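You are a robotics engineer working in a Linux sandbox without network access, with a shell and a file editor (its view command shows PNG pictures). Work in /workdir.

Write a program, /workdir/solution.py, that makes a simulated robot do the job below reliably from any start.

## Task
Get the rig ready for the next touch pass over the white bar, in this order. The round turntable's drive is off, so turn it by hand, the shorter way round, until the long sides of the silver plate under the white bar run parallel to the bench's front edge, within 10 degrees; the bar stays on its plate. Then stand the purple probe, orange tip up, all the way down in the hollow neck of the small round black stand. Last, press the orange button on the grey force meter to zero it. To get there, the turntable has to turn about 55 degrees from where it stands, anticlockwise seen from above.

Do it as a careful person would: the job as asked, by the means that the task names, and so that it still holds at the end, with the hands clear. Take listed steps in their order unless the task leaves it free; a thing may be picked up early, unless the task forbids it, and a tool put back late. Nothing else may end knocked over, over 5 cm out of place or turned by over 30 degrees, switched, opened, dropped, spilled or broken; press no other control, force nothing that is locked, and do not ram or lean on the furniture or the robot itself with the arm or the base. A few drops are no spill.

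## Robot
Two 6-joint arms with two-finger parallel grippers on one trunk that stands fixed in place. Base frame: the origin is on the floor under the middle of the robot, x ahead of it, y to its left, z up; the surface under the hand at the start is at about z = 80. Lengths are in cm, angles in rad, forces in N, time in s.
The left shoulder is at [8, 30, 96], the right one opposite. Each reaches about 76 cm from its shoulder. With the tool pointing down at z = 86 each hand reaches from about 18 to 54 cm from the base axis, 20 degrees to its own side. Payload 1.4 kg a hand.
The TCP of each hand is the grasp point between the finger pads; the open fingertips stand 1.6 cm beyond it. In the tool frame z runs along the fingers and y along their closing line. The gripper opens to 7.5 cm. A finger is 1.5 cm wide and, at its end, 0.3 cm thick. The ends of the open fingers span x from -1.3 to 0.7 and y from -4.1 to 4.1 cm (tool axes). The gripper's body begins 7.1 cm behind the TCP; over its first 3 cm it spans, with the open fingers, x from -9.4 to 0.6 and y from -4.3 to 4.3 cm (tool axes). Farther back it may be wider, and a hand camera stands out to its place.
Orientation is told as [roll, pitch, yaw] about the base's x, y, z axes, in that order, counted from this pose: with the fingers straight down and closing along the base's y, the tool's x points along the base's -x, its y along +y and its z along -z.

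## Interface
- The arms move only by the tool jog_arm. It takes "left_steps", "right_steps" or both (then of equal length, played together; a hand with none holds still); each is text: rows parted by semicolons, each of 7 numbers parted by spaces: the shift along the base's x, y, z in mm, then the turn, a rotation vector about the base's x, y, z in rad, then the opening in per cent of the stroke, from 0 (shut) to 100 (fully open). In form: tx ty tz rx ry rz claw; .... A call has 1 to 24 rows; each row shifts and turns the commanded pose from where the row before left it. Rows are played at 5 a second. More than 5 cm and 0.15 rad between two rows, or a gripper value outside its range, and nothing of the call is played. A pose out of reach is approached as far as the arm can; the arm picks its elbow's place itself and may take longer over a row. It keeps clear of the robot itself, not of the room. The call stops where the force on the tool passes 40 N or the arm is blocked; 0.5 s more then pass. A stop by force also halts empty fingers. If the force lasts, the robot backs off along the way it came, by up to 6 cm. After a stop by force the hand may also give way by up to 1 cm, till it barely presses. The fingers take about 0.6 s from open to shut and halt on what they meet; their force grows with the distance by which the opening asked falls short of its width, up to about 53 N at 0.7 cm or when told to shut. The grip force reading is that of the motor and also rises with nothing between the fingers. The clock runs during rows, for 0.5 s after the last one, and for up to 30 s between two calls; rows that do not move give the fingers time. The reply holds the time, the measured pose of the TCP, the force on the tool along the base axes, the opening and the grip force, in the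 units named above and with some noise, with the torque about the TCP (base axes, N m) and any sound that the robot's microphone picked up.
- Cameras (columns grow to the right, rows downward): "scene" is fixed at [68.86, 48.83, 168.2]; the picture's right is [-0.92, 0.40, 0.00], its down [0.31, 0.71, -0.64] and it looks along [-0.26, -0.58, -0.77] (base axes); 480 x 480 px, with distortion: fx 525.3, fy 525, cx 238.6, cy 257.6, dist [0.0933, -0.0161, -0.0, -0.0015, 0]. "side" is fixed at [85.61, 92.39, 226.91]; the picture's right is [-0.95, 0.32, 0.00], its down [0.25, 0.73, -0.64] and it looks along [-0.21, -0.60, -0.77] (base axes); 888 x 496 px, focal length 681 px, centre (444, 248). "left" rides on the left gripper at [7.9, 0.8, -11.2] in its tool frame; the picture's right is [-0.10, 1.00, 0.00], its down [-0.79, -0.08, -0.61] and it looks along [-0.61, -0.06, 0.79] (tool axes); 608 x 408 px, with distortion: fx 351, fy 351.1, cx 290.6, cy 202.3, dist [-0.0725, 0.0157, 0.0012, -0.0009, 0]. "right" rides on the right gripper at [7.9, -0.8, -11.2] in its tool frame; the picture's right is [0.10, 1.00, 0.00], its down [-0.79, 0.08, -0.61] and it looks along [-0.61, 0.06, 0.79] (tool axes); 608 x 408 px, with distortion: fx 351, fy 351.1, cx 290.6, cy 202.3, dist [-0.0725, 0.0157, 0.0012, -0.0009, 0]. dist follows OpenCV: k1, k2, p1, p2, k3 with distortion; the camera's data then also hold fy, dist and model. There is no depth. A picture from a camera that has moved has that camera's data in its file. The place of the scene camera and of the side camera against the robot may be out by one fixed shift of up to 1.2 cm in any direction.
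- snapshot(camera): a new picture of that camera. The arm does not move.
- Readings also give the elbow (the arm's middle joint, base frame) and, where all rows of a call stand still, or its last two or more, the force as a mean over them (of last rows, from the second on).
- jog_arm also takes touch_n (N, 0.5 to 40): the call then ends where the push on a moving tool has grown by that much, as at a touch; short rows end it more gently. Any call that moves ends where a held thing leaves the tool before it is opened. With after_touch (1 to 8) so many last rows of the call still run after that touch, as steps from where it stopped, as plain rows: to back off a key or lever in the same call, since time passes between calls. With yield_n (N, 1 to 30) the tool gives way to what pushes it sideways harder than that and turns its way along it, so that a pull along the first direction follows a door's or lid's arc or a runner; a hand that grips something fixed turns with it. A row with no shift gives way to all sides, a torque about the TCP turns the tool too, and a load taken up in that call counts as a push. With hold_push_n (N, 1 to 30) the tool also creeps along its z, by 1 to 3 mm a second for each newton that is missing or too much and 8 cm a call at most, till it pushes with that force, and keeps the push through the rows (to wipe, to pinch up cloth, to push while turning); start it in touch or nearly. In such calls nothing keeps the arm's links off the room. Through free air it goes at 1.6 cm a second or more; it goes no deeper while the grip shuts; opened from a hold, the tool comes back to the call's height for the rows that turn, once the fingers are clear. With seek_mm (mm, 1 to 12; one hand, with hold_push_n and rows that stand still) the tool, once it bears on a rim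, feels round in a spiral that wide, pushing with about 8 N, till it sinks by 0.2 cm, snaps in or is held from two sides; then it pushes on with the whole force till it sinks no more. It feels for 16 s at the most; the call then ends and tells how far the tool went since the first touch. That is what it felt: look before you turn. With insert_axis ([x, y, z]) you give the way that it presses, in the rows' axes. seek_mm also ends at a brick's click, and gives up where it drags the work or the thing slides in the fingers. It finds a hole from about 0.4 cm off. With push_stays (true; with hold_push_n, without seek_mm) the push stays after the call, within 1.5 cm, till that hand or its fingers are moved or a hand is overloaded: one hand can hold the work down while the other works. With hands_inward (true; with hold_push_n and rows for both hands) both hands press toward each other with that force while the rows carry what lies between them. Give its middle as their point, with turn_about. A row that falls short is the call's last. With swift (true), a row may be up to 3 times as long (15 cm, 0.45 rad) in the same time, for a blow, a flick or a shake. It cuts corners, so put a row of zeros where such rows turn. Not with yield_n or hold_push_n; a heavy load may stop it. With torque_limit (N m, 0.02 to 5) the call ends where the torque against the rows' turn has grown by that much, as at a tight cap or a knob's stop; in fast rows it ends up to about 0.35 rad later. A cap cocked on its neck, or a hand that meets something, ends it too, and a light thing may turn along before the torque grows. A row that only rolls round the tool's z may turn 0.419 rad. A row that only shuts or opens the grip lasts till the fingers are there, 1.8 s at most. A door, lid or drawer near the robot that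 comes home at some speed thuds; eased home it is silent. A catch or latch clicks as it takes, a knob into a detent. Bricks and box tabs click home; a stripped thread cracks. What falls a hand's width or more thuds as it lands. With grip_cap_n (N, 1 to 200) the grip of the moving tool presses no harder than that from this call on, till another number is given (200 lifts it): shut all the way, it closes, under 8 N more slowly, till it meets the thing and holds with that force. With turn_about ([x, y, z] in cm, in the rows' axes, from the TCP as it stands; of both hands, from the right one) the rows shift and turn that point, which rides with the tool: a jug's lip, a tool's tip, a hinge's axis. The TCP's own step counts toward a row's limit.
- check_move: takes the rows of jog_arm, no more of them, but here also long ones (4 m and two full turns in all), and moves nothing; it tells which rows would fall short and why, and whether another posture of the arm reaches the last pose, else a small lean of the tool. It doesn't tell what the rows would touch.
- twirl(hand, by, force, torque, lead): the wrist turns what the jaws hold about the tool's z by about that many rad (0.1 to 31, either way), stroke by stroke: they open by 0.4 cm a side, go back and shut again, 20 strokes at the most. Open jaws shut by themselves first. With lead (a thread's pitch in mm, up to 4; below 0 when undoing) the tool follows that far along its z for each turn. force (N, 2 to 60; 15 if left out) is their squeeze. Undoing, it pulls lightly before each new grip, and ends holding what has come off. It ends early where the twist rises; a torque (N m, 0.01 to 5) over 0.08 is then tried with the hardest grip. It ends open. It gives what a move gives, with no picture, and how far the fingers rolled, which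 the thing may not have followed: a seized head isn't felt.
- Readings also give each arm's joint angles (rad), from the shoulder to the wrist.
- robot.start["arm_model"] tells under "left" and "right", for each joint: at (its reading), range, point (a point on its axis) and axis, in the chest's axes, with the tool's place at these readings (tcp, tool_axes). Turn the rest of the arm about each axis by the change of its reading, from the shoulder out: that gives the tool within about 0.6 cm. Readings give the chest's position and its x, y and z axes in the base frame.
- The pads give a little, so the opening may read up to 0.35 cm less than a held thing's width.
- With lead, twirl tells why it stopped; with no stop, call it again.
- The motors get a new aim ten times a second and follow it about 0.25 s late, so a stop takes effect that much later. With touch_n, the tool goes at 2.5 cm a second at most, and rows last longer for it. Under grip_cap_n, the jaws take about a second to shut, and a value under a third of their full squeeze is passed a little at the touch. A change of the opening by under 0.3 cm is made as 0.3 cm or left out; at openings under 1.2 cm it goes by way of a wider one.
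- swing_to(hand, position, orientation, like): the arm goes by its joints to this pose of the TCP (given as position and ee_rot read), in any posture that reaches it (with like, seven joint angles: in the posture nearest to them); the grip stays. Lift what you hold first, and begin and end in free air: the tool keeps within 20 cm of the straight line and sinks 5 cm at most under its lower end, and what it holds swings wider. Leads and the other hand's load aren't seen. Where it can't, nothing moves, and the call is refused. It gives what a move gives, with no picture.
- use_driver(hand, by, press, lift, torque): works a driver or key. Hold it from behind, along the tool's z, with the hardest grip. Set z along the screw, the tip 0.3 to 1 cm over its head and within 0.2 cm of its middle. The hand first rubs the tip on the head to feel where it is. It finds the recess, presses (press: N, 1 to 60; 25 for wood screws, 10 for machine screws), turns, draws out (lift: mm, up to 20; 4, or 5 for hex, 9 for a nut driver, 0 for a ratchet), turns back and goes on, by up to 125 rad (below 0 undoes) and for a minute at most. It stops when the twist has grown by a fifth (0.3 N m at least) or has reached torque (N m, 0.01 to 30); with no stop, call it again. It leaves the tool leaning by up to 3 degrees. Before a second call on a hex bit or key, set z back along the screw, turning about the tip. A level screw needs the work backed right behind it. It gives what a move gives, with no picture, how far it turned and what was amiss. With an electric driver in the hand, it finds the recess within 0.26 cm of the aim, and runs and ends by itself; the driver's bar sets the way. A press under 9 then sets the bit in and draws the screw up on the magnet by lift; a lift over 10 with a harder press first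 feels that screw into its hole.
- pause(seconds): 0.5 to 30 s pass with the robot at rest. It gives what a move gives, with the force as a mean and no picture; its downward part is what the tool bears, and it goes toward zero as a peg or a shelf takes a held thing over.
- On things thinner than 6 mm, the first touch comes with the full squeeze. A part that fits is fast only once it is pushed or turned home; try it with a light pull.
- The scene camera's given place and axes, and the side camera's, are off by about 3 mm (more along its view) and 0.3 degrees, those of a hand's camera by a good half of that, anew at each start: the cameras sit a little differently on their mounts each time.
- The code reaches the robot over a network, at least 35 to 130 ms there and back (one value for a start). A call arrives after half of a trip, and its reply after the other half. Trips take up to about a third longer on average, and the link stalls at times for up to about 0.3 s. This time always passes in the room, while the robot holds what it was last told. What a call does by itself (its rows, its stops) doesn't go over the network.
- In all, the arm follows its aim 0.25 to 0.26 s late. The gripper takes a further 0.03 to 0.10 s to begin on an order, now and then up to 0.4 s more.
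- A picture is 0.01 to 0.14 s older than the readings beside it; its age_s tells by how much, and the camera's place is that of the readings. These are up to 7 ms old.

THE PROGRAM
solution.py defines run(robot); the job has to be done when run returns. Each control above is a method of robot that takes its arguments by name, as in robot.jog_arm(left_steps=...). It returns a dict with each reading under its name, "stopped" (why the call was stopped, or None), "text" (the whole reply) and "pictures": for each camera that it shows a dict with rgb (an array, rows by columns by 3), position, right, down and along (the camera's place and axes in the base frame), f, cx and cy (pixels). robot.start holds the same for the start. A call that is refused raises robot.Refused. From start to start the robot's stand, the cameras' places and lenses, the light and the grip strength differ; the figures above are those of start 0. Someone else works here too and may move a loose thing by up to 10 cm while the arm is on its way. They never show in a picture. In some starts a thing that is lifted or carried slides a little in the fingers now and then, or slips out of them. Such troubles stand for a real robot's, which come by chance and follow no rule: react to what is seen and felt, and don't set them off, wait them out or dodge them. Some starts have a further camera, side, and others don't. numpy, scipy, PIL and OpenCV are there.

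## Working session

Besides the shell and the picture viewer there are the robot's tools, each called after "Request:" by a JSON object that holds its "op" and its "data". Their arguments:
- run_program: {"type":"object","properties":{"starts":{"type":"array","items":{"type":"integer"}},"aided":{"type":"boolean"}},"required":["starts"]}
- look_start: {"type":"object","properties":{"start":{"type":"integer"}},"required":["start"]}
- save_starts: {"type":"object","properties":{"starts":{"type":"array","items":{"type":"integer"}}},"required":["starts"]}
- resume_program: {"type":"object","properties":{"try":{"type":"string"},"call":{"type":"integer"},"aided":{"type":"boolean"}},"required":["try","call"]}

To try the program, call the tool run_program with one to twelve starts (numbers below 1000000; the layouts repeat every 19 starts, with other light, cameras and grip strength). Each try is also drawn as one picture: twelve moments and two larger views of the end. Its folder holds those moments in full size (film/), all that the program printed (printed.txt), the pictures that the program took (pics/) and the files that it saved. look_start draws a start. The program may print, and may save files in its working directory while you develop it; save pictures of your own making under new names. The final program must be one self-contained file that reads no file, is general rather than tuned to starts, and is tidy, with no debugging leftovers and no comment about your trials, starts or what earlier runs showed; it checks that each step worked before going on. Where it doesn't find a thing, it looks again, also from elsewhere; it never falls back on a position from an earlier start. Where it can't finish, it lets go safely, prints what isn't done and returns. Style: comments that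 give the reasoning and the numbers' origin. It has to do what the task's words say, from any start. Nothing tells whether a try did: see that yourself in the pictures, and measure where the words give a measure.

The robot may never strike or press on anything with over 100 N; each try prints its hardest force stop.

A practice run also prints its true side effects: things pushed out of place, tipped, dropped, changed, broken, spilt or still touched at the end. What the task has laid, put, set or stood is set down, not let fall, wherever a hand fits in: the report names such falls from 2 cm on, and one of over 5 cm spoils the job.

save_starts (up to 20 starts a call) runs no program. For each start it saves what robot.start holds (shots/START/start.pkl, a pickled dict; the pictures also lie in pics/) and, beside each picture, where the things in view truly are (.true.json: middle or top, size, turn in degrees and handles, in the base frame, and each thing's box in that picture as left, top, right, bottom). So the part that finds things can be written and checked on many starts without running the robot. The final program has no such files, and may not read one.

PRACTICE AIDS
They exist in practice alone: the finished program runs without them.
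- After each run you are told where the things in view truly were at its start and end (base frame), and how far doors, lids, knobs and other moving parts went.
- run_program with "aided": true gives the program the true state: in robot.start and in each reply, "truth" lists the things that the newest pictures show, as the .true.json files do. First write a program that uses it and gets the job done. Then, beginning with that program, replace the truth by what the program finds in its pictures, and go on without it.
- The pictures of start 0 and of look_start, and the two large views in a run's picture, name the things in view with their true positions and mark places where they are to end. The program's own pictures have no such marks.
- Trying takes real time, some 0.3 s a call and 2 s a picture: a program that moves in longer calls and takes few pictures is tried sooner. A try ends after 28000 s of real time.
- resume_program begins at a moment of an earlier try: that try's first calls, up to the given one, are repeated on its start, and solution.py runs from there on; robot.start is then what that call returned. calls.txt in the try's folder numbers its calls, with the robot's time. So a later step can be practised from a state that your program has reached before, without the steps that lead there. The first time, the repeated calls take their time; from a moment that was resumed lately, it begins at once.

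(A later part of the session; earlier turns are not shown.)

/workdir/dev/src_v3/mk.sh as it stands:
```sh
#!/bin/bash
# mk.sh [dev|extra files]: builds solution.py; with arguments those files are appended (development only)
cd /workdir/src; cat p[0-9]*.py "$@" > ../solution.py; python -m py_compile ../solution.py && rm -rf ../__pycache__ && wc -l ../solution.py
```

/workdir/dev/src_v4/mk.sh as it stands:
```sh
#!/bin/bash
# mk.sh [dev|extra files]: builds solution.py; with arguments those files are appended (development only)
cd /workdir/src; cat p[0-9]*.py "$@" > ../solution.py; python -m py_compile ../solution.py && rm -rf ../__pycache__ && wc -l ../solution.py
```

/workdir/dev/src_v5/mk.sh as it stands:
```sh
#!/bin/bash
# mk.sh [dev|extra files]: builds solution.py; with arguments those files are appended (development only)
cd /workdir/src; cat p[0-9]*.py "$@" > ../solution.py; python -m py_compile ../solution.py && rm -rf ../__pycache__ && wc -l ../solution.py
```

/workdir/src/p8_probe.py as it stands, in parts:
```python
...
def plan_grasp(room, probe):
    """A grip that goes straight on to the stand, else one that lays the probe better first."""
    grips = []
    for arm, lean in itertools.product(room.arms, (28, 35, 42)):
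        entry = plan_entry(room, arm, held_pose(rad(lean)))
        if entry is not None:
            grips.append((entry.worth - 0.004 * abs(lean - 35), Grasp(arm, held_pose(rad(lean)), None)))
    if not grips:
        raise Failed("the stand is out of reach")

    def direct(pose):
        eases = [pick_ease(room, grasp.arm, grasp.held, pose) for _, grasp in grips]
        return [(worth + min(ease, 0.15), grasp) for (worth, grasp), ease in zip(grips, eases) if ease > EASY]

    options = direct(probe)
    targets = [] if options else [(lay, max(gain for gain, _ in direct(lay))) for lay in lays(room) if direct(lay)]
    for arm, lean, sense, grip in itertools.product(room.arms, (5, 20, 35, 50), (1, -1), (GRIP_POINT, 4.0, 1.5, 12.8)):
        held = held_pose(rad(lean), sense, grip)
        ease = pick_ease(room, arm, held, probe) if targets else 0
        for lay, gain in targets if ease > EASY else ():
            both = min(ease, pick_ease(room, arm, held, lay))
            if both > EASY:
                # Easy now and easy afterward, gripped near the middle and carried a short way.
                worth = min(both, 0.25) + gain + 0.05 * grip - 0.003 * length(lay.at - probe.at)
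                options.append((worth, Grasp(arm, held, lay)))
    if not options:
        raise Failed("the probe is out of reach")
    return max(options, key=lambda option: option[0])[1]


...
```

View /workdir/v/a.png

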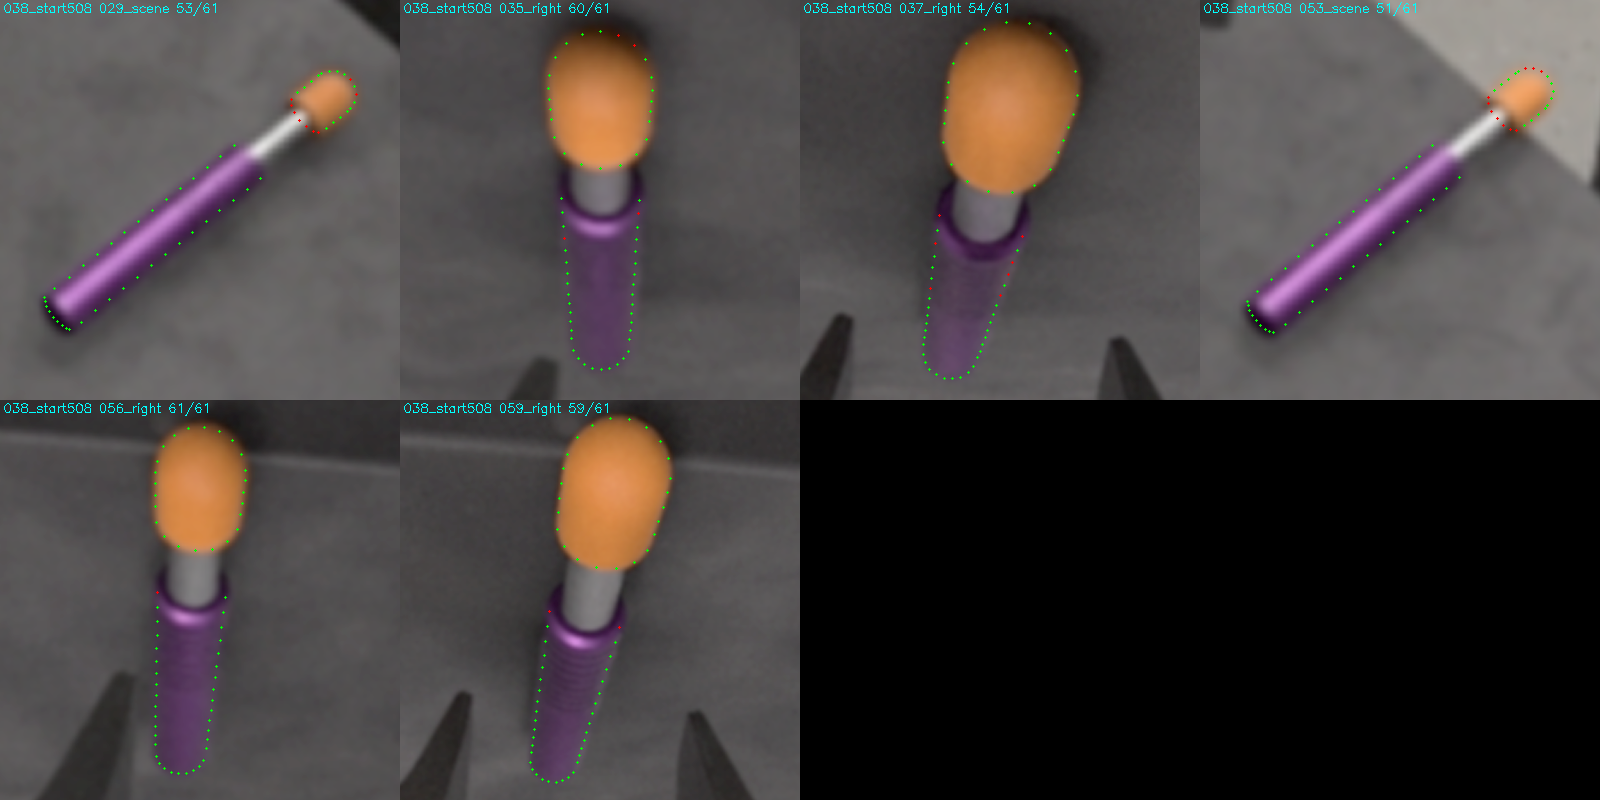

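```bash
cd /workdir; sed -i 's/(1, -1), (GRIP_POINT, 4.0, 1.5, 12.8)):/(1, -1), (GRIP_POINT, 4.0)):/' src/p8_probe.py; diff -r src dev/src_v5; src/mk.sh; awk 'length>120' solution.py | wc -l; grep -n "open(\|pickle\|truth\|HARNESS\|print(" solution.py; cp -r src dev/src_v6; md5sum solution.py
```

```text
diff -r src/p8_probe.py dev/src_v5/p8_probe.py
204,206c204
<     strain = flat(arm.excess)  # left in the arm, it would drag the stand along
<     arm.glide(lambda s: shifted(pose(tilt * (1 - s), -0.3 * s, -0.8 * s), -s * strain), 0.5)
<     arm.excess = arm.excess - strain
---
>     arm.glide(lambda s: pose(tilt * (1 - s), -0.3 * s, -0.8 * s), 0.5)
221,222c219
<     # Straight down from here: the hidden butt's place is a guess now, and steering by it would drag the stand.
<     arm.lower(shifted(arm.pose, (depth(room, arm) - WELL_DEPTH) * Z), 1.0, 1.5, 0.7)
---
>     arm.lower(at_mouth(room.stand, arm.held, bearing, height=-WELL_DEPTH), 1.0, 1.5, 0.7)
1480 ../solution.py
0
1470:            print(f"Not done: {', '.join(name for name, _ in STEPS[index:])} ({reason}).")
1473:        print("Done: plate parallel to the front edge, probe in its stand, meter zeroed.")
1480:            print(f"The {arm.name} hand could not be drawn back ({reason}).")
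d2c97bb96031de854374dd5da67c7e55  solution.py
```

Request:
{"op": "run_program", "data": {"starts": [1000,1001,1002,1003,1004,1005,1006,1007,1008,1009,1010,1011]}}

```text
start 1000: the program ran to its end; ended at 178 s after 134 calls; force stops 0; side effects: none; picture: runs/041_start1000/film.png
truly, at the start (base frame, cm): turntable middle [80.2, 4.7, 90.9], turned to 35.0 degrees (shut 0.0, open 90.0); touch probe middle [43.6, 15.0, 80.8], turned -90.0 degrees; probe stand well top [50.0, -5.0, 80.8], turned -90.0 degrees; tare button middle [67.5, -26.3, 85.2], slid to -0.0 (shut 0.0, open 0.4); rubber tip middle [37.1, 15.0, 80.8], turned -90.0 degrees; log button middle [63.7, -28.5, 85.2], slid to -0.0 (shut 0.0, open 0.4); plus jog button middle [64.2, 32.3, 85.6], slid to -0.0 (shut 0.0, open 0.4); minus jog button middle [64.2, 36.3, 85.6], slid to -0.0 (shut 0.0, open 0.4); sweep button middle [64.2, 40.7, 85.6], slid to -0.0 (shut 0.0, open 0.4); unit dial middle [66.3, -35.3, 85.7], turned to -40.0 degrees (shut -40.0, open 40.0); clear button middle [67.5, -30.7, 85.2], slid to -0.0 (shut 0.0, open 0.4); meter switch middle [66.3, -21.7, 85.7], turned to 60.0 degrees (shut 0.0, open 60.0); probe stand middle [50.0, -5.0, 82.7], turned -90.0 degrees; home button middle [64.2, 44.7, 85.6], slid to -0.0 (shut 0.0, open 0.4); stop knob middle [69.3, 29.9, 87.9], slid to 0.0 (shut 0.0, open 0.8); 20 g test weight middle [64.0, -46.3, 81.9], turned -90.0 degrees
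truly, at the end (base frame, cm): turntable middle [80.4, 5.0, 90.9], turned to 90.4 degrees (shut 0.0, open 90.0); touch probe middle [49.9, -5.2, 87.2], turned -48.0 degrees; probe stand well top [50.0, -5.0, 80.8], turned -90.0 degrees; tare button middle [67.5, -26.3, 85.2], slid to -0.0 (shut 0.0, open 0.4); home button middle [64.2, 44.7, 85.6], slid to -0.0 (shut 0.0, open 0.4); sweep button middle [64.2, 40.7, 85.6], slid to -0.0 (shut 0.0, open 0.4); minus jog button middle [64.2, 36.3, 85.6], slid to -0.0 (shut 0.0, open 0.4); plus jog button middle [64.2, 32.3, 85.6], slid to -0.0 (shut 0.0, open 0.4); 20 g test weight middle [64.0, -46.3, 81.9], turned -90.0 degrees; 50 g test weight middle [64.0, -49.1, 82.2], turned -90.0 degrees; 100 g test weight middle [64.0, -52.5, 82.6], turned -90.0 degrees; unit dial middle [66.3, -35.3, 85.7], turned to -40.0 degrees (shut -40.0, open 40.0); log button middle [63.7, -28.5, 85.2], slid to -0.0 (shut 0.0, open 0.4); weight block middle [64.0, -51.9, 80.8], turned -90.0 degrees; 200 g test weight middle [64.0, -56.5, 83.1], turned -90.0 degrees; speed dial middle [68.9, 42.3, 86.1], turned to 40.0 degrees (shut -40.0, open 40.0)
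truly, parts that move: turntable turns from 0 (shut) to 90 (open) degrees: 35 at the start, 34.4 to 90.6 on the way, 90.4 at the end; tare button slides from 0 (shut) to 4 (open) mm: -0 at the start, -0 to 4 on the way, -0 at the end; log button slides from 0 (shut) to 4 (open) mm: -0 at the start, -0 to -0 on the way, -0 at the end; plus jog button slides from 0 (shut) to 4 (open) mm: -0 at the start, -0 to -0 on the way, -0 at the end; minus jog button slides from 0 (shut) to 4 (open) mm: -0 at the start, -0 to -0 on the way, -0 at the end; sweep button slides from 0 (shut) to 4 (open) mm: -0 at the start, -0 to -0 on the way, -0 at the end; unit dial turns from -40 (shut) to 40 (open) degrees: -40 at the start, -40 to -40 on the way, -40 at the end; clear button slides from 0 (shut) to 4 (open) mm: -0 at the start, -0 to -0 on the way, -0 at the end
Done: plate parallel to the front edge, probe in its stand, meter zeroed.

start 1001: the program ran to its end; ended at 147 s after 107 calls; force stops 0; side effects: none; picture: runs/041_start1001/film.png
truly, at the start (base frame, cm): turntable middle [75.2, 4.7, 90.9], turned to 35.0 degrees (shut 0.0, open 90.0); touch probe middle [38.6, 15.0, 80.8], turned -90.0 degrees; probe stand well top [45.0, -5.0, 80.8], turned -90.0 degrees; tare button middle [62.5, -26.3, 85.2], slid to -0.0 (shut 0.0, open 0.4); rubber tip middle [32.1, 15.0, 80.8], turned -90.0 degrees; log button middle [58.7, -28.5, 85.2], slid to -0.0 (shut 0.0, open 0.4); plus jog button middle [59.2, 32.3, 85.6], slid to -0.0 (shut 0.0, open 0.4); minus jog button middle [59.2, 36.3, 85.6], slid to -0.0 (shut 0.0, open 0.4); unit dial middle [61.3, -35.3, 85.7], turned to -40.0 degrees (shut -40.0, open 40.0); sweep button middle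 [59.2, 40.7, 85.6], slid to -0.0 (shut 0.0, open 0.4); clear button middle [62.5, -30.7, 85.2], slid to -0.0 (shut 0.0, open 0.4); meter switch middle [61.3, -21.7, 85.7], turned to 60.0 degrees (shut 0.0, open 60.0); stop knob middle [64.3, 29.9, 87.9], slid to 0.0 (shut 0.0, open 0.8); home button middle [59.2, 44.7, 85.6], slid to -0.0 (shut 0.0, open 0.4); 20 g test weight middle [59.0, -46.3, 81.9], turned -90.0 degrees; probe stand middle [45.0, -5.0, 82.7], turned -90.0 degrees
truly, at the end (base frame, cm): turntable middle [75.4, 5.0, 90.9], turned to 92.2 degrees (shut 0.0, open 90.0); touch probe middle [45.0, -4.8, 87.2], turned -148.0 degrees; probe stand well top [45.0, -5.0, 80.8], turned -90.0 degrees; tare button middle [62.5, -26.3, 85.2], slid to -0.0 (shut 0.0, open 0.4); home button middle [59.2, 44.7, 85.6], slid to -0.0 (shut 0.0, open 0.4); go button middle [59.2, 48.7, 85.6], slid to -0.0 (shut 0.0, open 0.4); 20 g test weight middle [59.0, -46.3, 81.9], turned -90.0 degrees; 50 g test weight middle [59.0, -49.1, 82.2], turned -90.0 degrees; unit dial middle [61.3, -35.3, 85.7], turned to -40.0 degrees (shut -40.0, open 40.0); 100 g test weight middle [59.0, -52.5, 82.6], turned -90.0 degrees; log button middle [58.7, -28.5, 85.2], slid to -0.0 (shut 0.0, open 0.4); weight block middle [59.0, -51.9, 80.8], turned -90.0 degrees; 200 g test weight middle [59.0, -56.5, 83.1], turned -90.0 degrees; drive switch middle [63.9, 48.3, 86.1], turned to 0.0 degrees (shut 0.0, open 60.0); clear button middle [62.5, -30.7, 85.2], slid to -0.0 (shut 0.0, open 0.4); stop knob middle [64.3, 29.9, 87.9], slid to 0.0 (shut 0.0, open 0.8)
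truly, parts that move: turntable turns from 0 (shut) to 90 (open) degrees: 35 at the start, 32.3 to 92.2 on the way, 92.2 at the end; tare button slides from 0 (shut) to 4 (open) mm: -0 at the start, -0 to 4 on the way, -0 at the end; log button slides from 0 (shut) to 4 (open) mm: -0 at the start, -0 to -0 on the way, -0 at the end; plus jog button slides from 0 (shut) to 4 (open) mm: -0 at the start, -0 to -0 on the way, -0 at the end; minus jog button slides from 0 (shut) to 4 (open) mm: -0 at the start, -0 to -0 on the way, -0 at the end; unit dial turns from -40 (shut) to 40 (open) degrees: -40 at the start, -40 to -40 on the way, -40 at the end; sweep button slides from 0 (shut) to 4 (open) mm: -0 at the start, -0 to -0 on the way, -0 at the end; clear button slides from 0 (shut) to 4 (open) mm: -0 at the start, -0 to -0 on the way, -0 at the end
Done: plate parallel to the front edge, probe in its stand, meter zeroed.

start 1002: the program ran to its end; ended at 171 s after 132 calls; force stops 0; side effects: none; picture: runs/041_start1002/film.png
truly, at the start (base frame, cm): turntable middle [75.2, 4.7, 90.9], turned to 35.0 degrees (shut 0.0, open 90.0); touch probe middle [38.6, 15.0, 80.8], turned -90.0 degrees; probe stand well top [45.0, -5.0, 80.8], turned -90.0 degrees; tare button middle [62.5, -26.3, 85.2], slid to -0.0 (shut 0.0, open 0.4); rubber tip middle [32.1, 15.0, 80.8], turned -90.0 degrees; log button middle [58.7, -28.5, 85.2], slid to -0.0 (shut 0.0, open 0.4); plus jog button middle [59.2, 32.3, 85.6], slid to -0.0 (shut 0.0, open 0.4); minus jog button middle [59.2, 36.3, 85.6], slid to -0.0 (shut 0.0, open 0.4); unit dial middle [61.3, -35.3, 85.7], turned to -40.0 degrees (shut -40.0, open 40.0); sweep button middle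 [59.2, 40.7, 85.6], slid to -0.0 (shut 0.0, open 0.4); clear button middle [62.5, -30.7, 85.2], slid to -0.0 (shut 0.0, open 0.4); meter switch middle [61.3, -21.7, 85.7], turned to 60.0 degrees (shut 0.0, open 60.0); stop knob middle [64.3, 29.9, 87.9], slid to 0.0 (shut 0.0, open 0.8); home button middle [59.2, 44.7, 85.6], slid to -0.0 (shut 0.0, open 0.4); probe stand middle [45.0, -5.0, 82.7], turned -90.0 degrees; go button middle [59.2, 48.7, 85.6], slid to -0.0 (shut 0.0, open 0.4)
truly, at the end (base frame, cm): turntable middle [75.4, 5.0, 90.9], turned to 91.8 degrees (shut 0.0, open 90.0); touch probe middle [45.9, -4.9, 87.2], turned 113.0 degrees; probe stand well top [45.8, -5.0, 80.8], turned -85.0 degrees; tare button middle [62.5, -26.3, 85.2], slid to -0.0 (shut 0.0, open 0.4); home button middle [59.2, 44.7, 85.6], slid to -0.0 (shut 0.0, open 0.4); sweep button middle [59.2, 40.7, 85.6], slid to -0.0 (shut 0.0, open 0.4); go button middle [59.2, 48.7, 85.6], slid to -0.0 (shut 0.0, open 0.4); minus jog button middle [59.2, 36.3, 85.6], slid to -0.0 (shut 0.0, open 0.4); 20 g test weight middle [59.0, -46.3, 81.9], turned -90.0 degrees; 50 g test weight middle [59.0, -49.1, 82.2], turned -90.0 degrees; plus jog button middle [59.2, 32.3, 85.6], slid to -0.0 (shut 0.0, open 0.4); 100 g test weight middle [59.0, -52.5, 82.6], turned -90.0 degrees; unit dial middle [61.3, -35.3, 85.7], turned to -40.0 degrees (shut -40.0, open 40.0); weight block middle [59.0, -51.9, 80.8], turned -90.0 degrees; log button middle [58.7, -28.5, 85.2], slid to -0.0 (shut 0.0, open 0.4); 200 g test weight middle [59.0, -56.5, 83.1], turned -90.0 degrees
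truly, parts that move: turntable turns from 0 (shut) to 90 (open) degrees: 35 at the start, 33 to 91.8 on the way, 91.8 at the end; tare button slides from 0 (shut) to 4 (open) mm: -0 at the start, -0 to 4 on the way, -0 at the end; log button slides from 0 (shut) to 4 (open) mm: -0 at the start, -0 to -0 on the way, -0 at the end; plus jog button slides from 0 (shut) to 4 (open) mm: -0 at the start, -0 to -0 on the way, -0 at the end; minus jog button slides from 0 (shut) to 4 (open) mm: -0 at the start, -0 to -0 on the way, -0 at the end; unit dial turns from -40 (shut) to 40 (open) degrees: -40 at the start, -40 to -40 on the way, -40 at the end; sweep button slides from 0 (shut) to 4 (open) mm: -0 at the start, -0 to -0 on the way, -0 at the end; clear button slides from 0 (shut) to 4 (open) mm: -0 at the start, -0 to -0 on the way, -0 at the end
Done: plate parallel to the front edge, probe in its stand, meter zeroed.

start 1003: the program ran to its end; ended at 148 s after 108 calls; force stops 0; side effects: none; picture: runs/041_start1003/film.png
truly, at the start (base frame, cm): turntable middle [75.2, 4.7, 90.9], turned to 35.0 degrees (shut 0.0, open 90.0); touch probe middle [38.6, 15.0, 80.8], turned -90.0 degrees; probe stand well top [45.0, -5.0, 80.8], turned -90.0 degrees; tare button middle [62.5, -26.3, 85.2], slid to -0.0 (shut 0.0, open 0.4); rubber tip middle [32.1, 15.0, 80.8], turned -90.0 degrees; log button middle [58.7, -28.5, 85.2], slid to -0.0 (shut 0.0, open 0.4); plus jog button middle [59.2, 32.3, 85.6], slid to -0.0 (shut 0.0, open 0.4); minus jog button middle [59.2, 36.3, 85.6], slid to -0.0 (shut 0.0, open 0.4); unit dial middle [61.3, -35.3, 85.7], turned to -40.0 degrees (shut -40.0, open 40.0); sweep button middle [59.2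, 40.7, 85.6], slid to -0.0 (shut 0.0, open 0.4); clear button middle [62.5, -30.7, 85.2], slid to -0.0 (shut 0.0, open 0.4); meter switch middle [61.3, -21.7, 85.7], turned to 60.0 degrees (shut 0.0, open 60.0); home button middle [59.2, 44.7, 85.6], slid to -0.0 (shut 0.0, open 0.4); stop knob middle [64.3, 29.9, 87.9], slid to 0.0 (shut 0.0, open 0.8); 20 g test weight middle [59.0, -46.3, 81.9], turned -90.0 degrees; probe stand middle [45.0, -5.0, 82.7], turned -90.0 degrees
truly, at the end (base frame, cm): turntable middle [75.4, 5.0, 90.9], turned to 92.3 degrees (shut 0.0, open 90.0); touch probe middle [45.7, -5.3, 87.2], turned 44.0 degrees; probe stand well top [45.6, -5.2, 80.8], turned -93.0 degrees; tare button middle [62.5, -26.3, 85.2], slid to -0.0 (shut 0.0, open 0.4); home button middle [59.2, 44.7, 85.6], slid to -0.0 (shut 0.0, open 0.4); sweep button middle [59.2, 40.7, 85.6], slid to -0.0 (shut 0.0, open 0.4); go button middle [59.2, 48.7, 85.6], slid to -0.0 (shut 0.0, open 0.4); minus jog button middle [59.2, 36.3, 85.6], slid to -0.0 (shut 0.0, open 0.4); 20 g test weight middle [59.0, -46.3, 81.9], turned -90.0 degrees; plus jog button middle [59.2, 32.3, 85.6], slid to -0.0 (shut 0.0, open 0.4); 50 g test weight middle [59.0, -49.1, 82.2], turned -90.0 degrees; unit dial middle [61.3, -35.3, 85.7], turned to -40.0 degrees (shut -40.0, open 40.0); 100 g test weight middle [59.0, -52.5, 82.6], turned -90.0 degrees; log button middle [58.7, -28.5, 85.2], slid to -0.0 (shut 0.0, open 0.4); weight block middle [59.0, -51.9, 80.8], turned -90.0 degrees; 200 g test weight middle [59.0, -56.5, 83.1], turned -90.0 degrees
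truly, parts that move: turntable turns from 0 (shut) to 90 (open) degrees: 35 at the start, 33.5 to 92.3 on the way, 92.3 at the end; tare button slides from 0 (shut) to 4 (open) mm: -0 at the start, -0 to 4 on the way, -0 at the end; log button slides from 0 (shut) to 4 (open) mm: -0 at the start, -0 to -0 on the way, -0 at the end; plus jog button slides from 0 (shut) to 4 (open) mm: -0 at the start, -0 to -0 on the way, -0 at the end; minus jog button slides from 0 (shut) to 4 (open) mm: -0 at the start, -0 to -0 on the way, -0 at the end; unit dial turns from -40 (shut) to 40 (open) degrees: -40 at the start, -40 to -40 on the way, -40 at the end; sweep button slides from 0 (shut) to 4 (open) mm: -0 at the start, -0 to -0 on the way, -0 at the end; clear button slides from 0 (shut) to 4 (open) mm: -0 at the start, -0 to -0 on the way, -0 at the end
Done: plate parallel to the front edge, probe in its stand, meter zeroed.

start 1004: the program ran to its end; ended at 170 s after 113 calls; force stops 0; side effects: none; picture: runs/041_start1004/film.png
truly, at the start (base frame, cm): turntable middle [75.2, 4.7, 90.9], turned to 35.0 degrees (shut 0.0, open 90.0); touch probe middle [38.6, 15.0, 80.8], turned -90.0 degrees; probe stand well top [45.0, -5.0, 80.8], turned -90.0 degrees; tare button middle [62.5, -26.3, 85.2], slid to -0.0 (shut 0.0, open 0.4); rubber tip middle [32.1, 15.0, 80.8], turned -90.0 degrees; log button middle [58.7, -28.5, 85.2], slid to -0.0 (shut 0.0, open 0.4); plus jog button middle [59.2, 32.3, 85.6], slid to -0.0 (shut 0.0, open 0.4); minus jog button middle [59.2, 36.3, 85.6], slid to -0.0 (shut 0.0, open 0.4); unit dial middle [61.3, -35.3, 85.7], turned to -40.0 degrees (shut -40.0, open 40.0); sweep button middle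 [59.2, 40.7, 85.6], slid to -0.0 (shut 0.0, open 0.4); clear button middle [62.5, -30.7, 85.2], slid to -0.0 (shut 0.0, open 0.4); meter switch middle [61.3, -21.7, 85.7], turned to 60.0 degrees (shut 0.0, open 60.0); home button middle [59.2, 44.7, 85.6], slid to -0.0 (shut 0.0, open 0.4); stop knob middle [64.3, 29.9, 87.9], slid to 0.0 (shut 0.0, open 0.8); 20 g test weight middle [59.0, -46.3, 81.9], turned -90.0 degrees; probe stand middle [45.0, -5.0, 82.7], turned -90.0 degrees
truly, at the end (base frame, cm): turntable middle [75.4, 5.0, 90.9], turned to 90.0 degrees (shut 0.0, open 90.0); touch probe middle [45.3, -4.9, 87.2], turned 109.0 degrees; probe stand well top [45.2, -5.0, 80.8], turned -89.0 degrees; tare button middle [62.5, -26.3, 85.2], slid to -0.0 (shut 0.0, open 0.4); home button middle [59.2, 44.7, 85.6], slid to -0.0 (shut 0.0, open 0.4); sweep button middle [59.2, 40.7, 85.6], slid to -0.0 (shut 0.0, open 0.4); minus jog button middle [59.2, 36.3, 85.6], slid to -0.0 (shut 0.0, open 0.4); 20 g test weight middle [59.0, -46.3, 81.9], turned -90.0 degrees; 50 g test weight middle [59.0, -49.1, 82.2], turned -90.0 degrees; unit dial middle [61.3, -35.3, 85.7], turned to -40.0 degrees (shut -40.0, open 40.0); plus jog button middle [59.2, 32.3, 85.6], slid to -0.0 (shut 0.0, open 0.4); log button middle [58.7, -28.5, 85.2], slid to -0.0 (shut 0.0, open 0.4); 100 g test weight middle [59.0, -52.5, 82.6], turned -90.0 degrees; weight block middle [59.0, -51.9, 80.8], turned -90.0 degrees; 200 g test weight middle [59.0, -56.5, 83.1], turned -90.0 degrees; speed dial middle [63.9, 42.3, 86.1], turned to 40.0 degrees (shut -40.0, open 40.0)
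truly, parts that move: turntable turns from 0 (shut) to 90 (open) degrees: 35 at the start, 32.3 to 90 on the way, 90 at the end; tare button slides from 0 (shut) to 4 (open) mm: -0 at the start, -0 to 4 on the way, -0 at the end; log button slides from 0 (shut) to 4 (open) mm: -0 at the start, -0 to -0 on the way, -0 at the end; plus jog button slides from 0 (shut) to 4 (open) mm: -0 at the start, -0 to -0 on the way, -0 at the end; minus jog button slides from 0 (shut) to 4 (open) mm: -0 at the start, -0 to -0 on the way, -0 at the end; unit dial turns from -40 (shut) to 40 (open) degrees: -40 at the start, -40 to -40 on the way, -40 at the end; sweep button slides from 0 (shut) to 4 (open) mm: -0 at the start, -0 to -0 on the way, -0 at the end; clear button slides from 0 (shut) to 4 (open) mm: -0 at the start, -0 to -0 on the way, -0 at the end
Done: plate parallel to the front edge, probe in its stand, meter zeroed.

start 1005: the program ran to its end; ended at 139 s after 107 calls; force stops 0; side effects: none; picture: runs/041_start1005/film.png
truly, at the start (base frame, cm): turntable middle [75.2, 4.7, 90.9], turned to 35.0 degrees (shut 0.0, open 90.0); touch probe middle [38.6, 15.0, 80.8], turned -90.0 degrees; probe stand well top [45.0, -5.0, 80.8], turned -90.0 degrees; tare button middle [62.5, -26.3, 85.2], slid to -0.0 (shut 0.0, open 0.4); rubber tip middle [32.1, 15.0, 80.8], turned -90.0 degrees; log button middle [58.7, -28.5, 85.2], slid to -0.0 (shut 0.0, open 0.4); plus jog button middle [59.2, 32.3, 85.6], slid to -0.0 (shut 0.0, open 0.4); minus jog button middle [59.2, 36.3, 85.6], slid to -0.0 (shut 0.0, open 0.4); unit dial middle [61.3, -35.3, 85.7], turned to -40.0 degrees (shut -40.0, open 40.0); sweep button middle [59.2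, 40.7, 85.6], slid to -0.0 (shut 0.0, open 0.4); clear button middle [62.5, -30.7, 85.2], slid to -0.0 (shut 0.0, open 0.4); meter switch middle [61.3, -21.7, 85.7], turned to 60.0 degrees (shut 0.0, open 60.0); home button middle [59.2, 44.7, 85.6], slid to -0.0 (shut 0.0, open 0.4); stop knob middle [64.3, 29.9, 87.9], slid to 0.0 (shut 0.0, open 0.8); 20 g test weight middle [59.0, -46.3, 81.9], turned -90.0 degrees; probe stand middle [45.0, -5.0, 82.7], turned -90.0 degrees
truly, at the end (base frame, cm): turntable middle [75.4, 5.0, 90.9], turned to 91.9 degrees (shut 0.0, open 90.0); touch probe middle [45.3, -5.0, 87.2], turned 111.0 degrees; probe stand well top [45.2, -5.0, 80.8], turned -90.0 degrees; tare button middle [62.5, -26.3, 85.2], slid to -0.0 (shut 0.0, open 0.4); home button middle [59.2, 44.7, 85.6], slid to -0.0 (shut 0.0, open 0.4); sweep button middle [59.2, 40.7, 85.6], slid to -0.0 (shut 0.0, open 0.4); go button middle [59.2, 48.7, 85.6], slid to -0.0 (shut 0.0, open 0.4); minus jog button middle [59.2, 36.3, 85.6], slid to -0.0 (shut 0.0, open 0.4); 20 g test weight middle [59.0, -46.3, 81.9], turned -90.0 degrees; 50 g test weight middle [59.0, -49.1, 82.2], turned -90.0 degrees; plus jog button middle [59.2, 32.3, 85.6], slid to -0.0 (shut 0.0, open 0.4); unit dial middle [61.3, -35.3, 85.7], turned to -40.0 degrees (shut -40.0, open 40.0); 100 g test weight middle [59.0, -52.5, 82.6], turned -90.0 degrees; log button middle [58.7, -28.5, 85.2], slid to -0.0 (shut 0.0, open 0.4); weight block middle [59.0, -51.9, 80.8], turned -90.0 degrees; 200 g test weight middle [59.0, -56.5, 83.1], turned -90.0 degrees
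truly, parts that move: turntable turns from 0 (shut) to 90 (open) degrees: 35 at the start, 31.3 to 91.9 on the way, 91.9 at the end; tare button slides from 0 (shut) to 4 (open) mm: -0 at the start, -0 to 4 on the way, -0 at the end; log button slides from 0 (shut) to 4 (open) mm: -0 at the start, -0 to -0 on the way, -0 at the end; plus jog button slides from 0 (shut) to 4 (open) mm: -0 at the start, -0 to -0 on the way, -0 at the end; minus jog button slides from 0 (shut) to 4 (open) mm: -0 at the start, -0 to -0 on the way, -0 at the end; unit dial turns from -40 (shut) to 40 (open) degrees: -40 at the start, -40 to -40 on the way, -40 at the end; sweep button slides from 0 (shut) to 4 (open) mm: -0 at the start, -0 to -0 on the way, -0 at the end; clear button slides from 0 (shut) to 4 (open) mm: -0 at the start, -0 to -0 on the way, -0 at the end
Done: plate parallel to the front edge, probe in its stand, meter zeroed.

start 1006: the program ran to its end; ended at 143 s after 104 calls; force stops 0; side effects: none; picture: runs/041_start1006/film.png
truly, at the start (base frame, cm): turntable middle [75.2, 4.7, 90.9], turned to 35.0 degrees (shut 0.0, open 90.0); touch probe middle [38.6, 15.0, 80.8], turned -90.0 degrees; probe stand well top [45.0, -5.0, 80.8], turned -90.0 degrees; tare button middle [62.5, -26.3, 85.2], slid to -0.0 (shut 0.0, open 0.4); rubber tip middle [32.1, 15.0, 80.8], turned -90.0 degrees; log button middle [58.7, -28.5, 85.2], slid to -0.0 (shut 0.0, open 0.4); plus jog button middle [59.2, 32.3, 85.6], slid to -0.0 (shut 0.0, open 0.4); minus jog button middle [59.2, 36.3, 85.6], slid to -0.0 (shut 0.0, open 0.4); unit dial middle [61.3, -35.3, 85.7], turned to -40.0 degrees (shut -40.0, open 40.0); sweep button middle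 [59.2, 40.7, 85.6], slid to -0.0 (shut 0.0, open 0.4); clear button middle [62.5, -30.7, 85.2], slid to -0.0 (shut 0.0, open 0.4); meter switch middle [61.3, -21.7, 85.7], turned to 60.0 degrees (shut 0.0, open 60.0); stop knob middle [64.3, 29.9, 87.9], slid to 0.0 (shut 0.0, open 0.8); home button middle [59.2, 44.7, 85.6], slid to -0.0 (shut 0.0, open 0.4); 20 g test weight middle [59.0, -46.3, 81.9], turned -90.0 degrees; probe stand middle [45.0, -5.0, 82.7], turned -90.0 degrees
truly, at the end (base frame, cm): turntable middle [75.4, 5.0, 90.9], turned to 92.9 degrees (shut 0.0, open 90.0); touch probe middle [44.9, -4.9, 87.2], turned -164.0 degrees; probe stand well top [45.0, -4.9, 80.8], turned -90.0 degrees; tare button middle [62.5, -26.3, 85.2], slid to -0.0 (shut 0.0, open 0.4); home button middle [59.2, 44.7, 85.6], slid to -0.0 (shut 0.0, open 0.4); sweep button middle [59.2, 40.7, 85.6], slid to -0.0 (shut 0.0, open 0.4); go button middle [59.2, 48.7, 85.6], slid to -0.0 (shut 0.0, open 0.4); minus jog button middle [59.2, 36.3, 85.6], slid to -0.0 (shut 0.0, open 0.4); 20 g test weight middle [59.0, -46.3, 81.9], turned -90.0 degrees; 50 g test weight middle [59.0, -49.1, 82.2], turned -90.0 degrees; plus jog button middle [59.2, 32.3, 85.6], slid to -0.0 (shut 0.0, open 0.4); unit dial middle [61.3, -35.3, 85.7], turned to -40.0 degrees (shut -40.0, open 40.0); 100 g test weight middle [59.0, -52.5, 82.6], turned -90.0 degrees; log button middle [58.7, -28.5, 85.2], slid to -0.0 (shut 0.0, open 0.4); weight block middle [59.0, -51.9, 80.8], turned -90.0 degrees; 200 g test weight middle [59.0, -56.5, 83.1], turned -90.0 degrees
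truly, parts that move: turntable turns from 0 (shut) to 90 (open) degrees: 35 at the start, 32.9 to 92.9 on the way, 92.9 at the end; tare button slides from 0 (shut) to 4 (open) mm: -0 at the start, -0 to 4 on the way, -0 at the end; log button slides from 0 (shut) to 4 (open) mm: -0 at the start, -0 to -0 on the way, -0 at the end; plus jog button slides from 0 (shut) to 4 (open) mm: -0 at the start, -0 to -0 on the way, -0 at the end; minus jog button slides from 0 (shut) to 4 (open) mm: -0 at the start, -0 to -0 on the way, -0 at the end; unit dial turns from -40 (shut) to 40 (open) degrees: -40 at the start, -40 to -40 on the way, -40 at the end; sweep button slides from 0 (shut) to 4 (open) mm: -0 at the start, -0 to -0 on the way, -0 at the end; clear button slides from 0 (shut) to 4 (open) mm: -0 at the start, -0 to -0 on the way, -0 at the end
Done: plate parallel to the front edge, probe in its stand, meter zeroed.

start 1007: the program ran to its end; ended at 135 s after 106 calls; force stops 0; side effects: none; picture: runs/041_start1007/film.png
truly, at the start (base frame, cm): turntable middle [80.2, -0.3, 90.9], turned to 35.0 degrees (shut 0.0, open 90.0); touch probe middle [43.6, 10.0, 80.8], turned -90.0 degrees; probe stand well top [50.0, -10.0, 80.8], turned -90.0 degrees; tare button middle [67.5, -31.3, 85.2], slid to -0.0 (shut 0.0, open 0.4); rubber tip middle [37.1, 10.0, 80.8], turned -90.0 degrees; probe stand middle [50.0, -10.0, 82.7], turned -90.0 degrees; log button middle [63.7, -33.5, 85.2], slid to -0.0 (shut 0.0, open 0.4); minus jog button middle [64.2, 31.3, 85.6], slid to -0.0 (shut 0.0, open 0.4); plus jog button middle [64.2, 27.3, 85.6], slid to -0.0 (shut 0.0, open 0.4); sweep button middle [64.2, 35.7, 85.6], slid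 to -0.0 (shut 0.0, open 0.4); home button middle [64.2, 39.7, 85.6], slid to -0.0 (shut 0.0, open 0.4); meter switch middle [66.3, -26.7, 85.7], turned to 60.0 degrees (shut 0.0, open 60.0); go button middle [64.2, 43.7, 85.6], slid to -0.0 (shut 0.0, open 0.4); clear button middle [67.5, -35.7, 85.2], slid to -0.0 (shut 0.0, open 0.4); unit dial middle [66.3, -40.3, 85.7], turned to -40.0 degrees (shut -40.0, open 40.0); stop knob middle [69.3, 24.9, 87.9], slid to 0.0 (shut 0.0, open 0.8)
truly, at the end (base frame, cm): turntable middle [80.4, 0.0, 90.9], turned to 86.4 degrees (shut 0.0, open 90.0); touch probe middle [50.4, -9.5, 87.2], turned 146.0 degrees; probe stand well top [50.3, -9.7, 80.8], turned -89.0 degrees; tare button middle [67.5, -31.3, 85.2], slid to -0.0 (shut 0.0, open 0.4); go button middle [64.2, 43.7, 85.6], slid to -0.0 (shut 0.0, open 0.4); home button middle [64.2, 39.7, 85.6], slid to -0.0 (shut 0.0, open 0.4); sweep button middle [64.2, 35.7, 85.6], slid to -0.0 (shut 0.0, open 0.4); log button middle [63.7, -33.5, 85.2], slid to -0.0 (shut 0.0, open 0.4); minus jog button middle [64.2, 31.3, 85.6], slid to -0.0 (shut 0.0, open 0.4); unit dial middle [66.3, -40.3, 85.7], turned to -40.0 degrees (shut -40.0, open 40.0); 20 g test weight middle [64.0, -51.3, 81.9], turned -90.0 degrees; plus jog button middle [64.2, 27.3, 85.6], slid to -0.0 (shut 0.0, open 0.4); 50 g test weight middle [64.0, -54.1, 82.2], turned -90.0 degrees; drive switch middle [68.9, 43.3, 86.1], turned to 0.0 degrees (shut 0.0, open 60.0); clear button middle [67.5, -35.7, 85.2], slid to -0.0 (shut 0.0, open 0.4); speed dial middle [68.9, 37.3, 86.1], turned to 40.0 degrees (shut -40.0, open 40.0)
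truly, parts that move: turntable turns from 0 (shut) to 90 (open) degrees: 35 at the start, 34.9 to 86.5 on the way, 86.4 at the end; tare button slides from 0 (shut) to 4 (open) mm: -0 at the start, -0 to 4 on the way, -0 at the end; log button slides from 0 (shut) to 4 (open) mm: -0 at the start, -0 to -0 on the way, -0 at the end; minus jog button slides from 0 (shut) to 4 (open) mm: -0 at the start, -0 to -0 on the way, -0 at the end; plus jog button slides from 0 (shut) to 4 (open) mm: -0 at the start, -0 to -0 on the way, -0 at the end; sweep button slides from 0 (shut) to 4 (open) mm: -0 at the start, -0 to -0 on the way, -0 at the end; home button slides from 0 (shut) to 4 (open) mm: -0 at the start, -0 to -0 on the way, -0 at the end; meter switch turns from 0 (shut) to 60 (open) degrees: 60 at the start, 60 to 60 on the way, 60 at the end
Done: plate parallel to the front edge, probe in its stand, meter zeroed.

start 1008: the program ran to its end; ended at 141 s after 108 calls; force stops 0; side effects: none; picture: runs/041_start1008/film.png
truly, at the start (base frame, cm): turntable middle [75.2, 9.7, 90.9], turned to 35.0 degrees (shut 0.0, open 90.0); touch probe middle [38.6, 20.0, 80.8], turned -90.0 degrees; probe stand well top [45.0, 0.0, 80.8], turned -90.0 degrees; tare button middle [62.5, -21.3, 85.2], slid to -0.0 (shut 0.0, open 0.4); rubber tip middle [32.1, 20.0, 80.8], turned -90.0 degrees; log button middle [58.7, -23.5, 85.2], slid to -0.0 (shut 0.0, open 0.4); plus jog button middle [59.2, 37.3, 85.6], slid to -0.0 (shut 0.0, open 0.4); unit dial middle [61.3, -30.3, 85.7], turned to -40.0 degrees (shut -40.0, open 40.0); minus jog button middle [59.2, 41.3, 85.6], slid to -0.0 (shut 0.0, open 0.4); 20 g test weight middle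 [59.0, -41.3, 81.9], turned -90.0 degrees; clear button middle [62.5, -25.7, 85.2], slid to -0.0 (shut 0.0, open 0.4); 50 g test weight middle [59.0, -44.1, 82.2], turned -90.0 degrees; stop knob middle [64.3, 34.9, 87.9], slid to 0.0 (shut 0.0, open 0.8); sweep button middle [59.2, 45.7, 85.6], slid to -0.0 (shut 0.0, open 0.4); meter switch middle [61.3, -16.7, 85.7], turned to 60.0 degrees (shut 0.0, open 60.0); weight block middle [59.0, -46.9, 80.8], turned -90.0 degrees
truly, at the end (base frame, cm): turntable middle [75.4, 10.0, 90.9], turned to 92.6 degrees (shut 0.0, open 90.0); touch probe middle [45.1, 0.2, 87.2], turned 123.0 degrees; probe stand well top [45.0, 0.0, 80.8], turned -90.0 degrees; tare button middle [62.5, -21.3, 85.2], slid to -0.0 (shut 0.0, open 0.4); minus jog button middle [59.2, 41.3, 85.6], slid to -0.0 (shut 0.0, open 0.4); sweep button middle [59.2, 45.7, 85.6], slid to -0.0 (shut 0.0, open 0.4); plus jog button middle [59.2, 37.3, 85.6], slid to -0.0 (shut 0.0, open 0.4); home button middle [59.2, 49.7, 85.6], slid to -0.0 (shut 0.0, open 0.4); 50 g test weight middle [59.0, -44.1, 82.2], turned -90.0 degrees; 20 g test weight middle [59.0, -41.3, 81.9], turned -90.0 degrees; 100 g test weight middle [59.0, -47.5, 82.6], turned -90.0 degrees; go button middle [59.2, 53.7, 85.6], slid to -0.0 (shut 0.0, open 0.4); 200 g test weight middle [59.0, -51.5, 83.1], turned -90.0 degrees; weight block middle [59.0, -46.9, 80.8], turned -90.0 degrees; unit dial middle [61.3, -30.3, 85.7], turned to -40.0 degrees (shut -40.0, open 40.0); speed dial middle [63.9, 47.3, 86.1], turned to 40.0 degrees (shut -40.0, open 40.0)
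truly, parts that move: turntable turns from 0 (shut) to 90 (open) degrees: 35 at the start, 32.5 to 92.6 on the way, 92.6 at the end; tare button slides from 0 (shut) to 4 (open) mm: -0 at the start, -0 to 4 on the way, -0 at the end; log button slides from 0 (shut) to 4 (open) mm: -0 at the start, -0 to -0 on the way, -0 at the end; plus jog button slides from 0 (shut) to 4 (open) mm: -0 at the start, -0 to -0 on the way, -0 at the end; unit dial turns from -40 (shut) to 40 (open) degrees: -40 at the start, -40 to -40 on the way, -40 at the end; minus jog button slides from 0 (shut) to 4 (open) mm: -0 at the start, -0 to -0 on the way, -0 at the end; clear button slides from 0 (shut) to 4 (open) mm: -0 at the start, -0 to -0 on the way, -0 at the end; stop knob slides from 0 (shut) to 8 (open) mm: 0 at the start, 0 to 0 on the way, 0 at the end
Done: plate parallel to the front edge, probe in its stand, meter zeroed.

start 1009: the program ran to its end; ended at 87 s after 36 calls; force stops 0; side effects: none; picture: runs/041_start1009/film.png
truly, at the start (base frame, cm): turntable middle [80.2, 4.7, 90.9], turned to 35.0 degrees (shut 0.0, open 90.0); touch probe middle [43.6, 15.0, 80.8], turned -90.0 degrees; probe stand well top [50.0, -5.0, 80.8], turned -90.0 degrees; tare button middle [67.5, -26.3, 85.2], slid to -0.0 (shut 0.0, open 0.4); rubber tip middle [37.1, 15.0, 80.8], turned -90.0 degrees; log button middle [63.7, -28.5, 85.2], slid to -0.0 (shut 0.0, open 0.4); plus jog button middle [64.2, 32.3, 85.6], slid to -0.0 (shut 0.0, open 0.4); minus jog button middle [64.2, 36.3, 85.6], slid to -0.0 (shut 0.0, open 0.4); sweep button middle [64.2, 40.7, 85.6], slid to -0.0 (shut 0.0, open 0.4); unit dial middle [66.3, -35.3, 85.7], turned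 to -40.0 degrees (shut -40.0, open 40.0); clear button middle [67.5, -30.7, 85.2], slid to -0.0 (shut 0.0, open 0.4); meter switch middle [66.3, -21.7, 85.7], turned to 60.0 degrees (shut 0.0, open 60.0); probe stand middle [50.0, -5.0, 82.7], turned -90.0 degrees; home button middle [64.2, 44.7, 85.6], slid to -0.0 (shut 0.0, open 0.4); stop knob middle [69.3, 29.9, 87.9], slid to 0.0 (shut 0.0, open 0.8); 20 g test weight middle [64.0, -46.3, 81.9], turned -90.0 degrees
truly, at the end (base frame, cm): turntable middle [80.2, 4.7, 90.9], turned to 33.4 degrees (shut 0.0, open 90.0); touch probe middle [43.6, 15.0, 80.8], turned -90.0 degrees; probe stand well top [50.0, -5.0, 80.8], turned -90.0 degrees; tare button middle [67.5, -26.3, 85.2], slid to -0.0 (shut 0.0, open 0.4); home button middle [64.2, 44.7, 85.6], slid to -0.0 (shut 0.0, open 0.4); sweep button middle [64.2, 40.7, 85.6], slid to -0.0 (shut 0.0, open 0.4); rubber tip middle [37.1, 15.0, 80.8], turned -90.0 degrees; go button middle [64.2, 48.7, 85.6], slid to -0.0 (shut 0.0, open 0.4); minus jog button middle [64.2, 36.3, 85.6], slid to -0.0 (shut 0.0, open 0.4); 20 g test weight middle [64.0, -46.3, 81.9], turned -90.0 degrees; plus jog button middle [64.2, 32.3, 85.6], slid to -0.0 (shut 0.0, open 0.4); 50 g test weight middle [64.0, -49.1, 82.2], turned -90.0 degrees; 100 g test weight middle [64.0, -52.5, 82.6], turned -90.0 degrees; unit dial middle [66.3, -35.3, 85.7], turned to -40.0 degrees (shut -40.0, open 40.0); log button middle [63.7, -28.5, 85.2], slid to -0.0 (shut 0.0, open 0.4); weight block middle [64.0, -51.9, 80.8], turned -90.0 degrees
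truly, parts that move: turntable turns from 0 (shut) to 90 (open) degrees: 35 at the start, 33.4 to 35 on the way, 33.4 at the end; tare button slides from 0 (shut) to 4 (open) mm: -0 at the start, -0 to -0 on the way, -0 at the end; log button slides from 0 (shut) to 4 (open) mm: -0 at the start, -0 to -0 on the way, -0 at the end; plus jog button slides from 0 (shut) to 4 (open) mm: -0 at the start, -0 to -0 on the way, -0 at the end; minus jog button slides from 0 (shut) to 4 (open) mm: -0 at the start, -0 to -0 on the way, -0 at the end; sweep button slides from 0 (shut) to 4 (open) mm: -0 at the start, -0 to -0 on the way, -0 at the end; unit dial turns from -40 (shut) to 40 (open) degrees: -40 at the start, -40 to -40 on the way, -40 at the end; clear button slides from 0 (shut) to 4 (open) mm: -0 at the start, -0 to -0 on the way, -0 at the end
Not done: turn the turntable, stand the probe, zero the meter, confirm that all still holds (the left arm was stopped on its way).

start 1010: the program ran to its end; ended at 150 s after 108 calls; force stops 0; side effects: none; picture: runs/041_start1010/film.png
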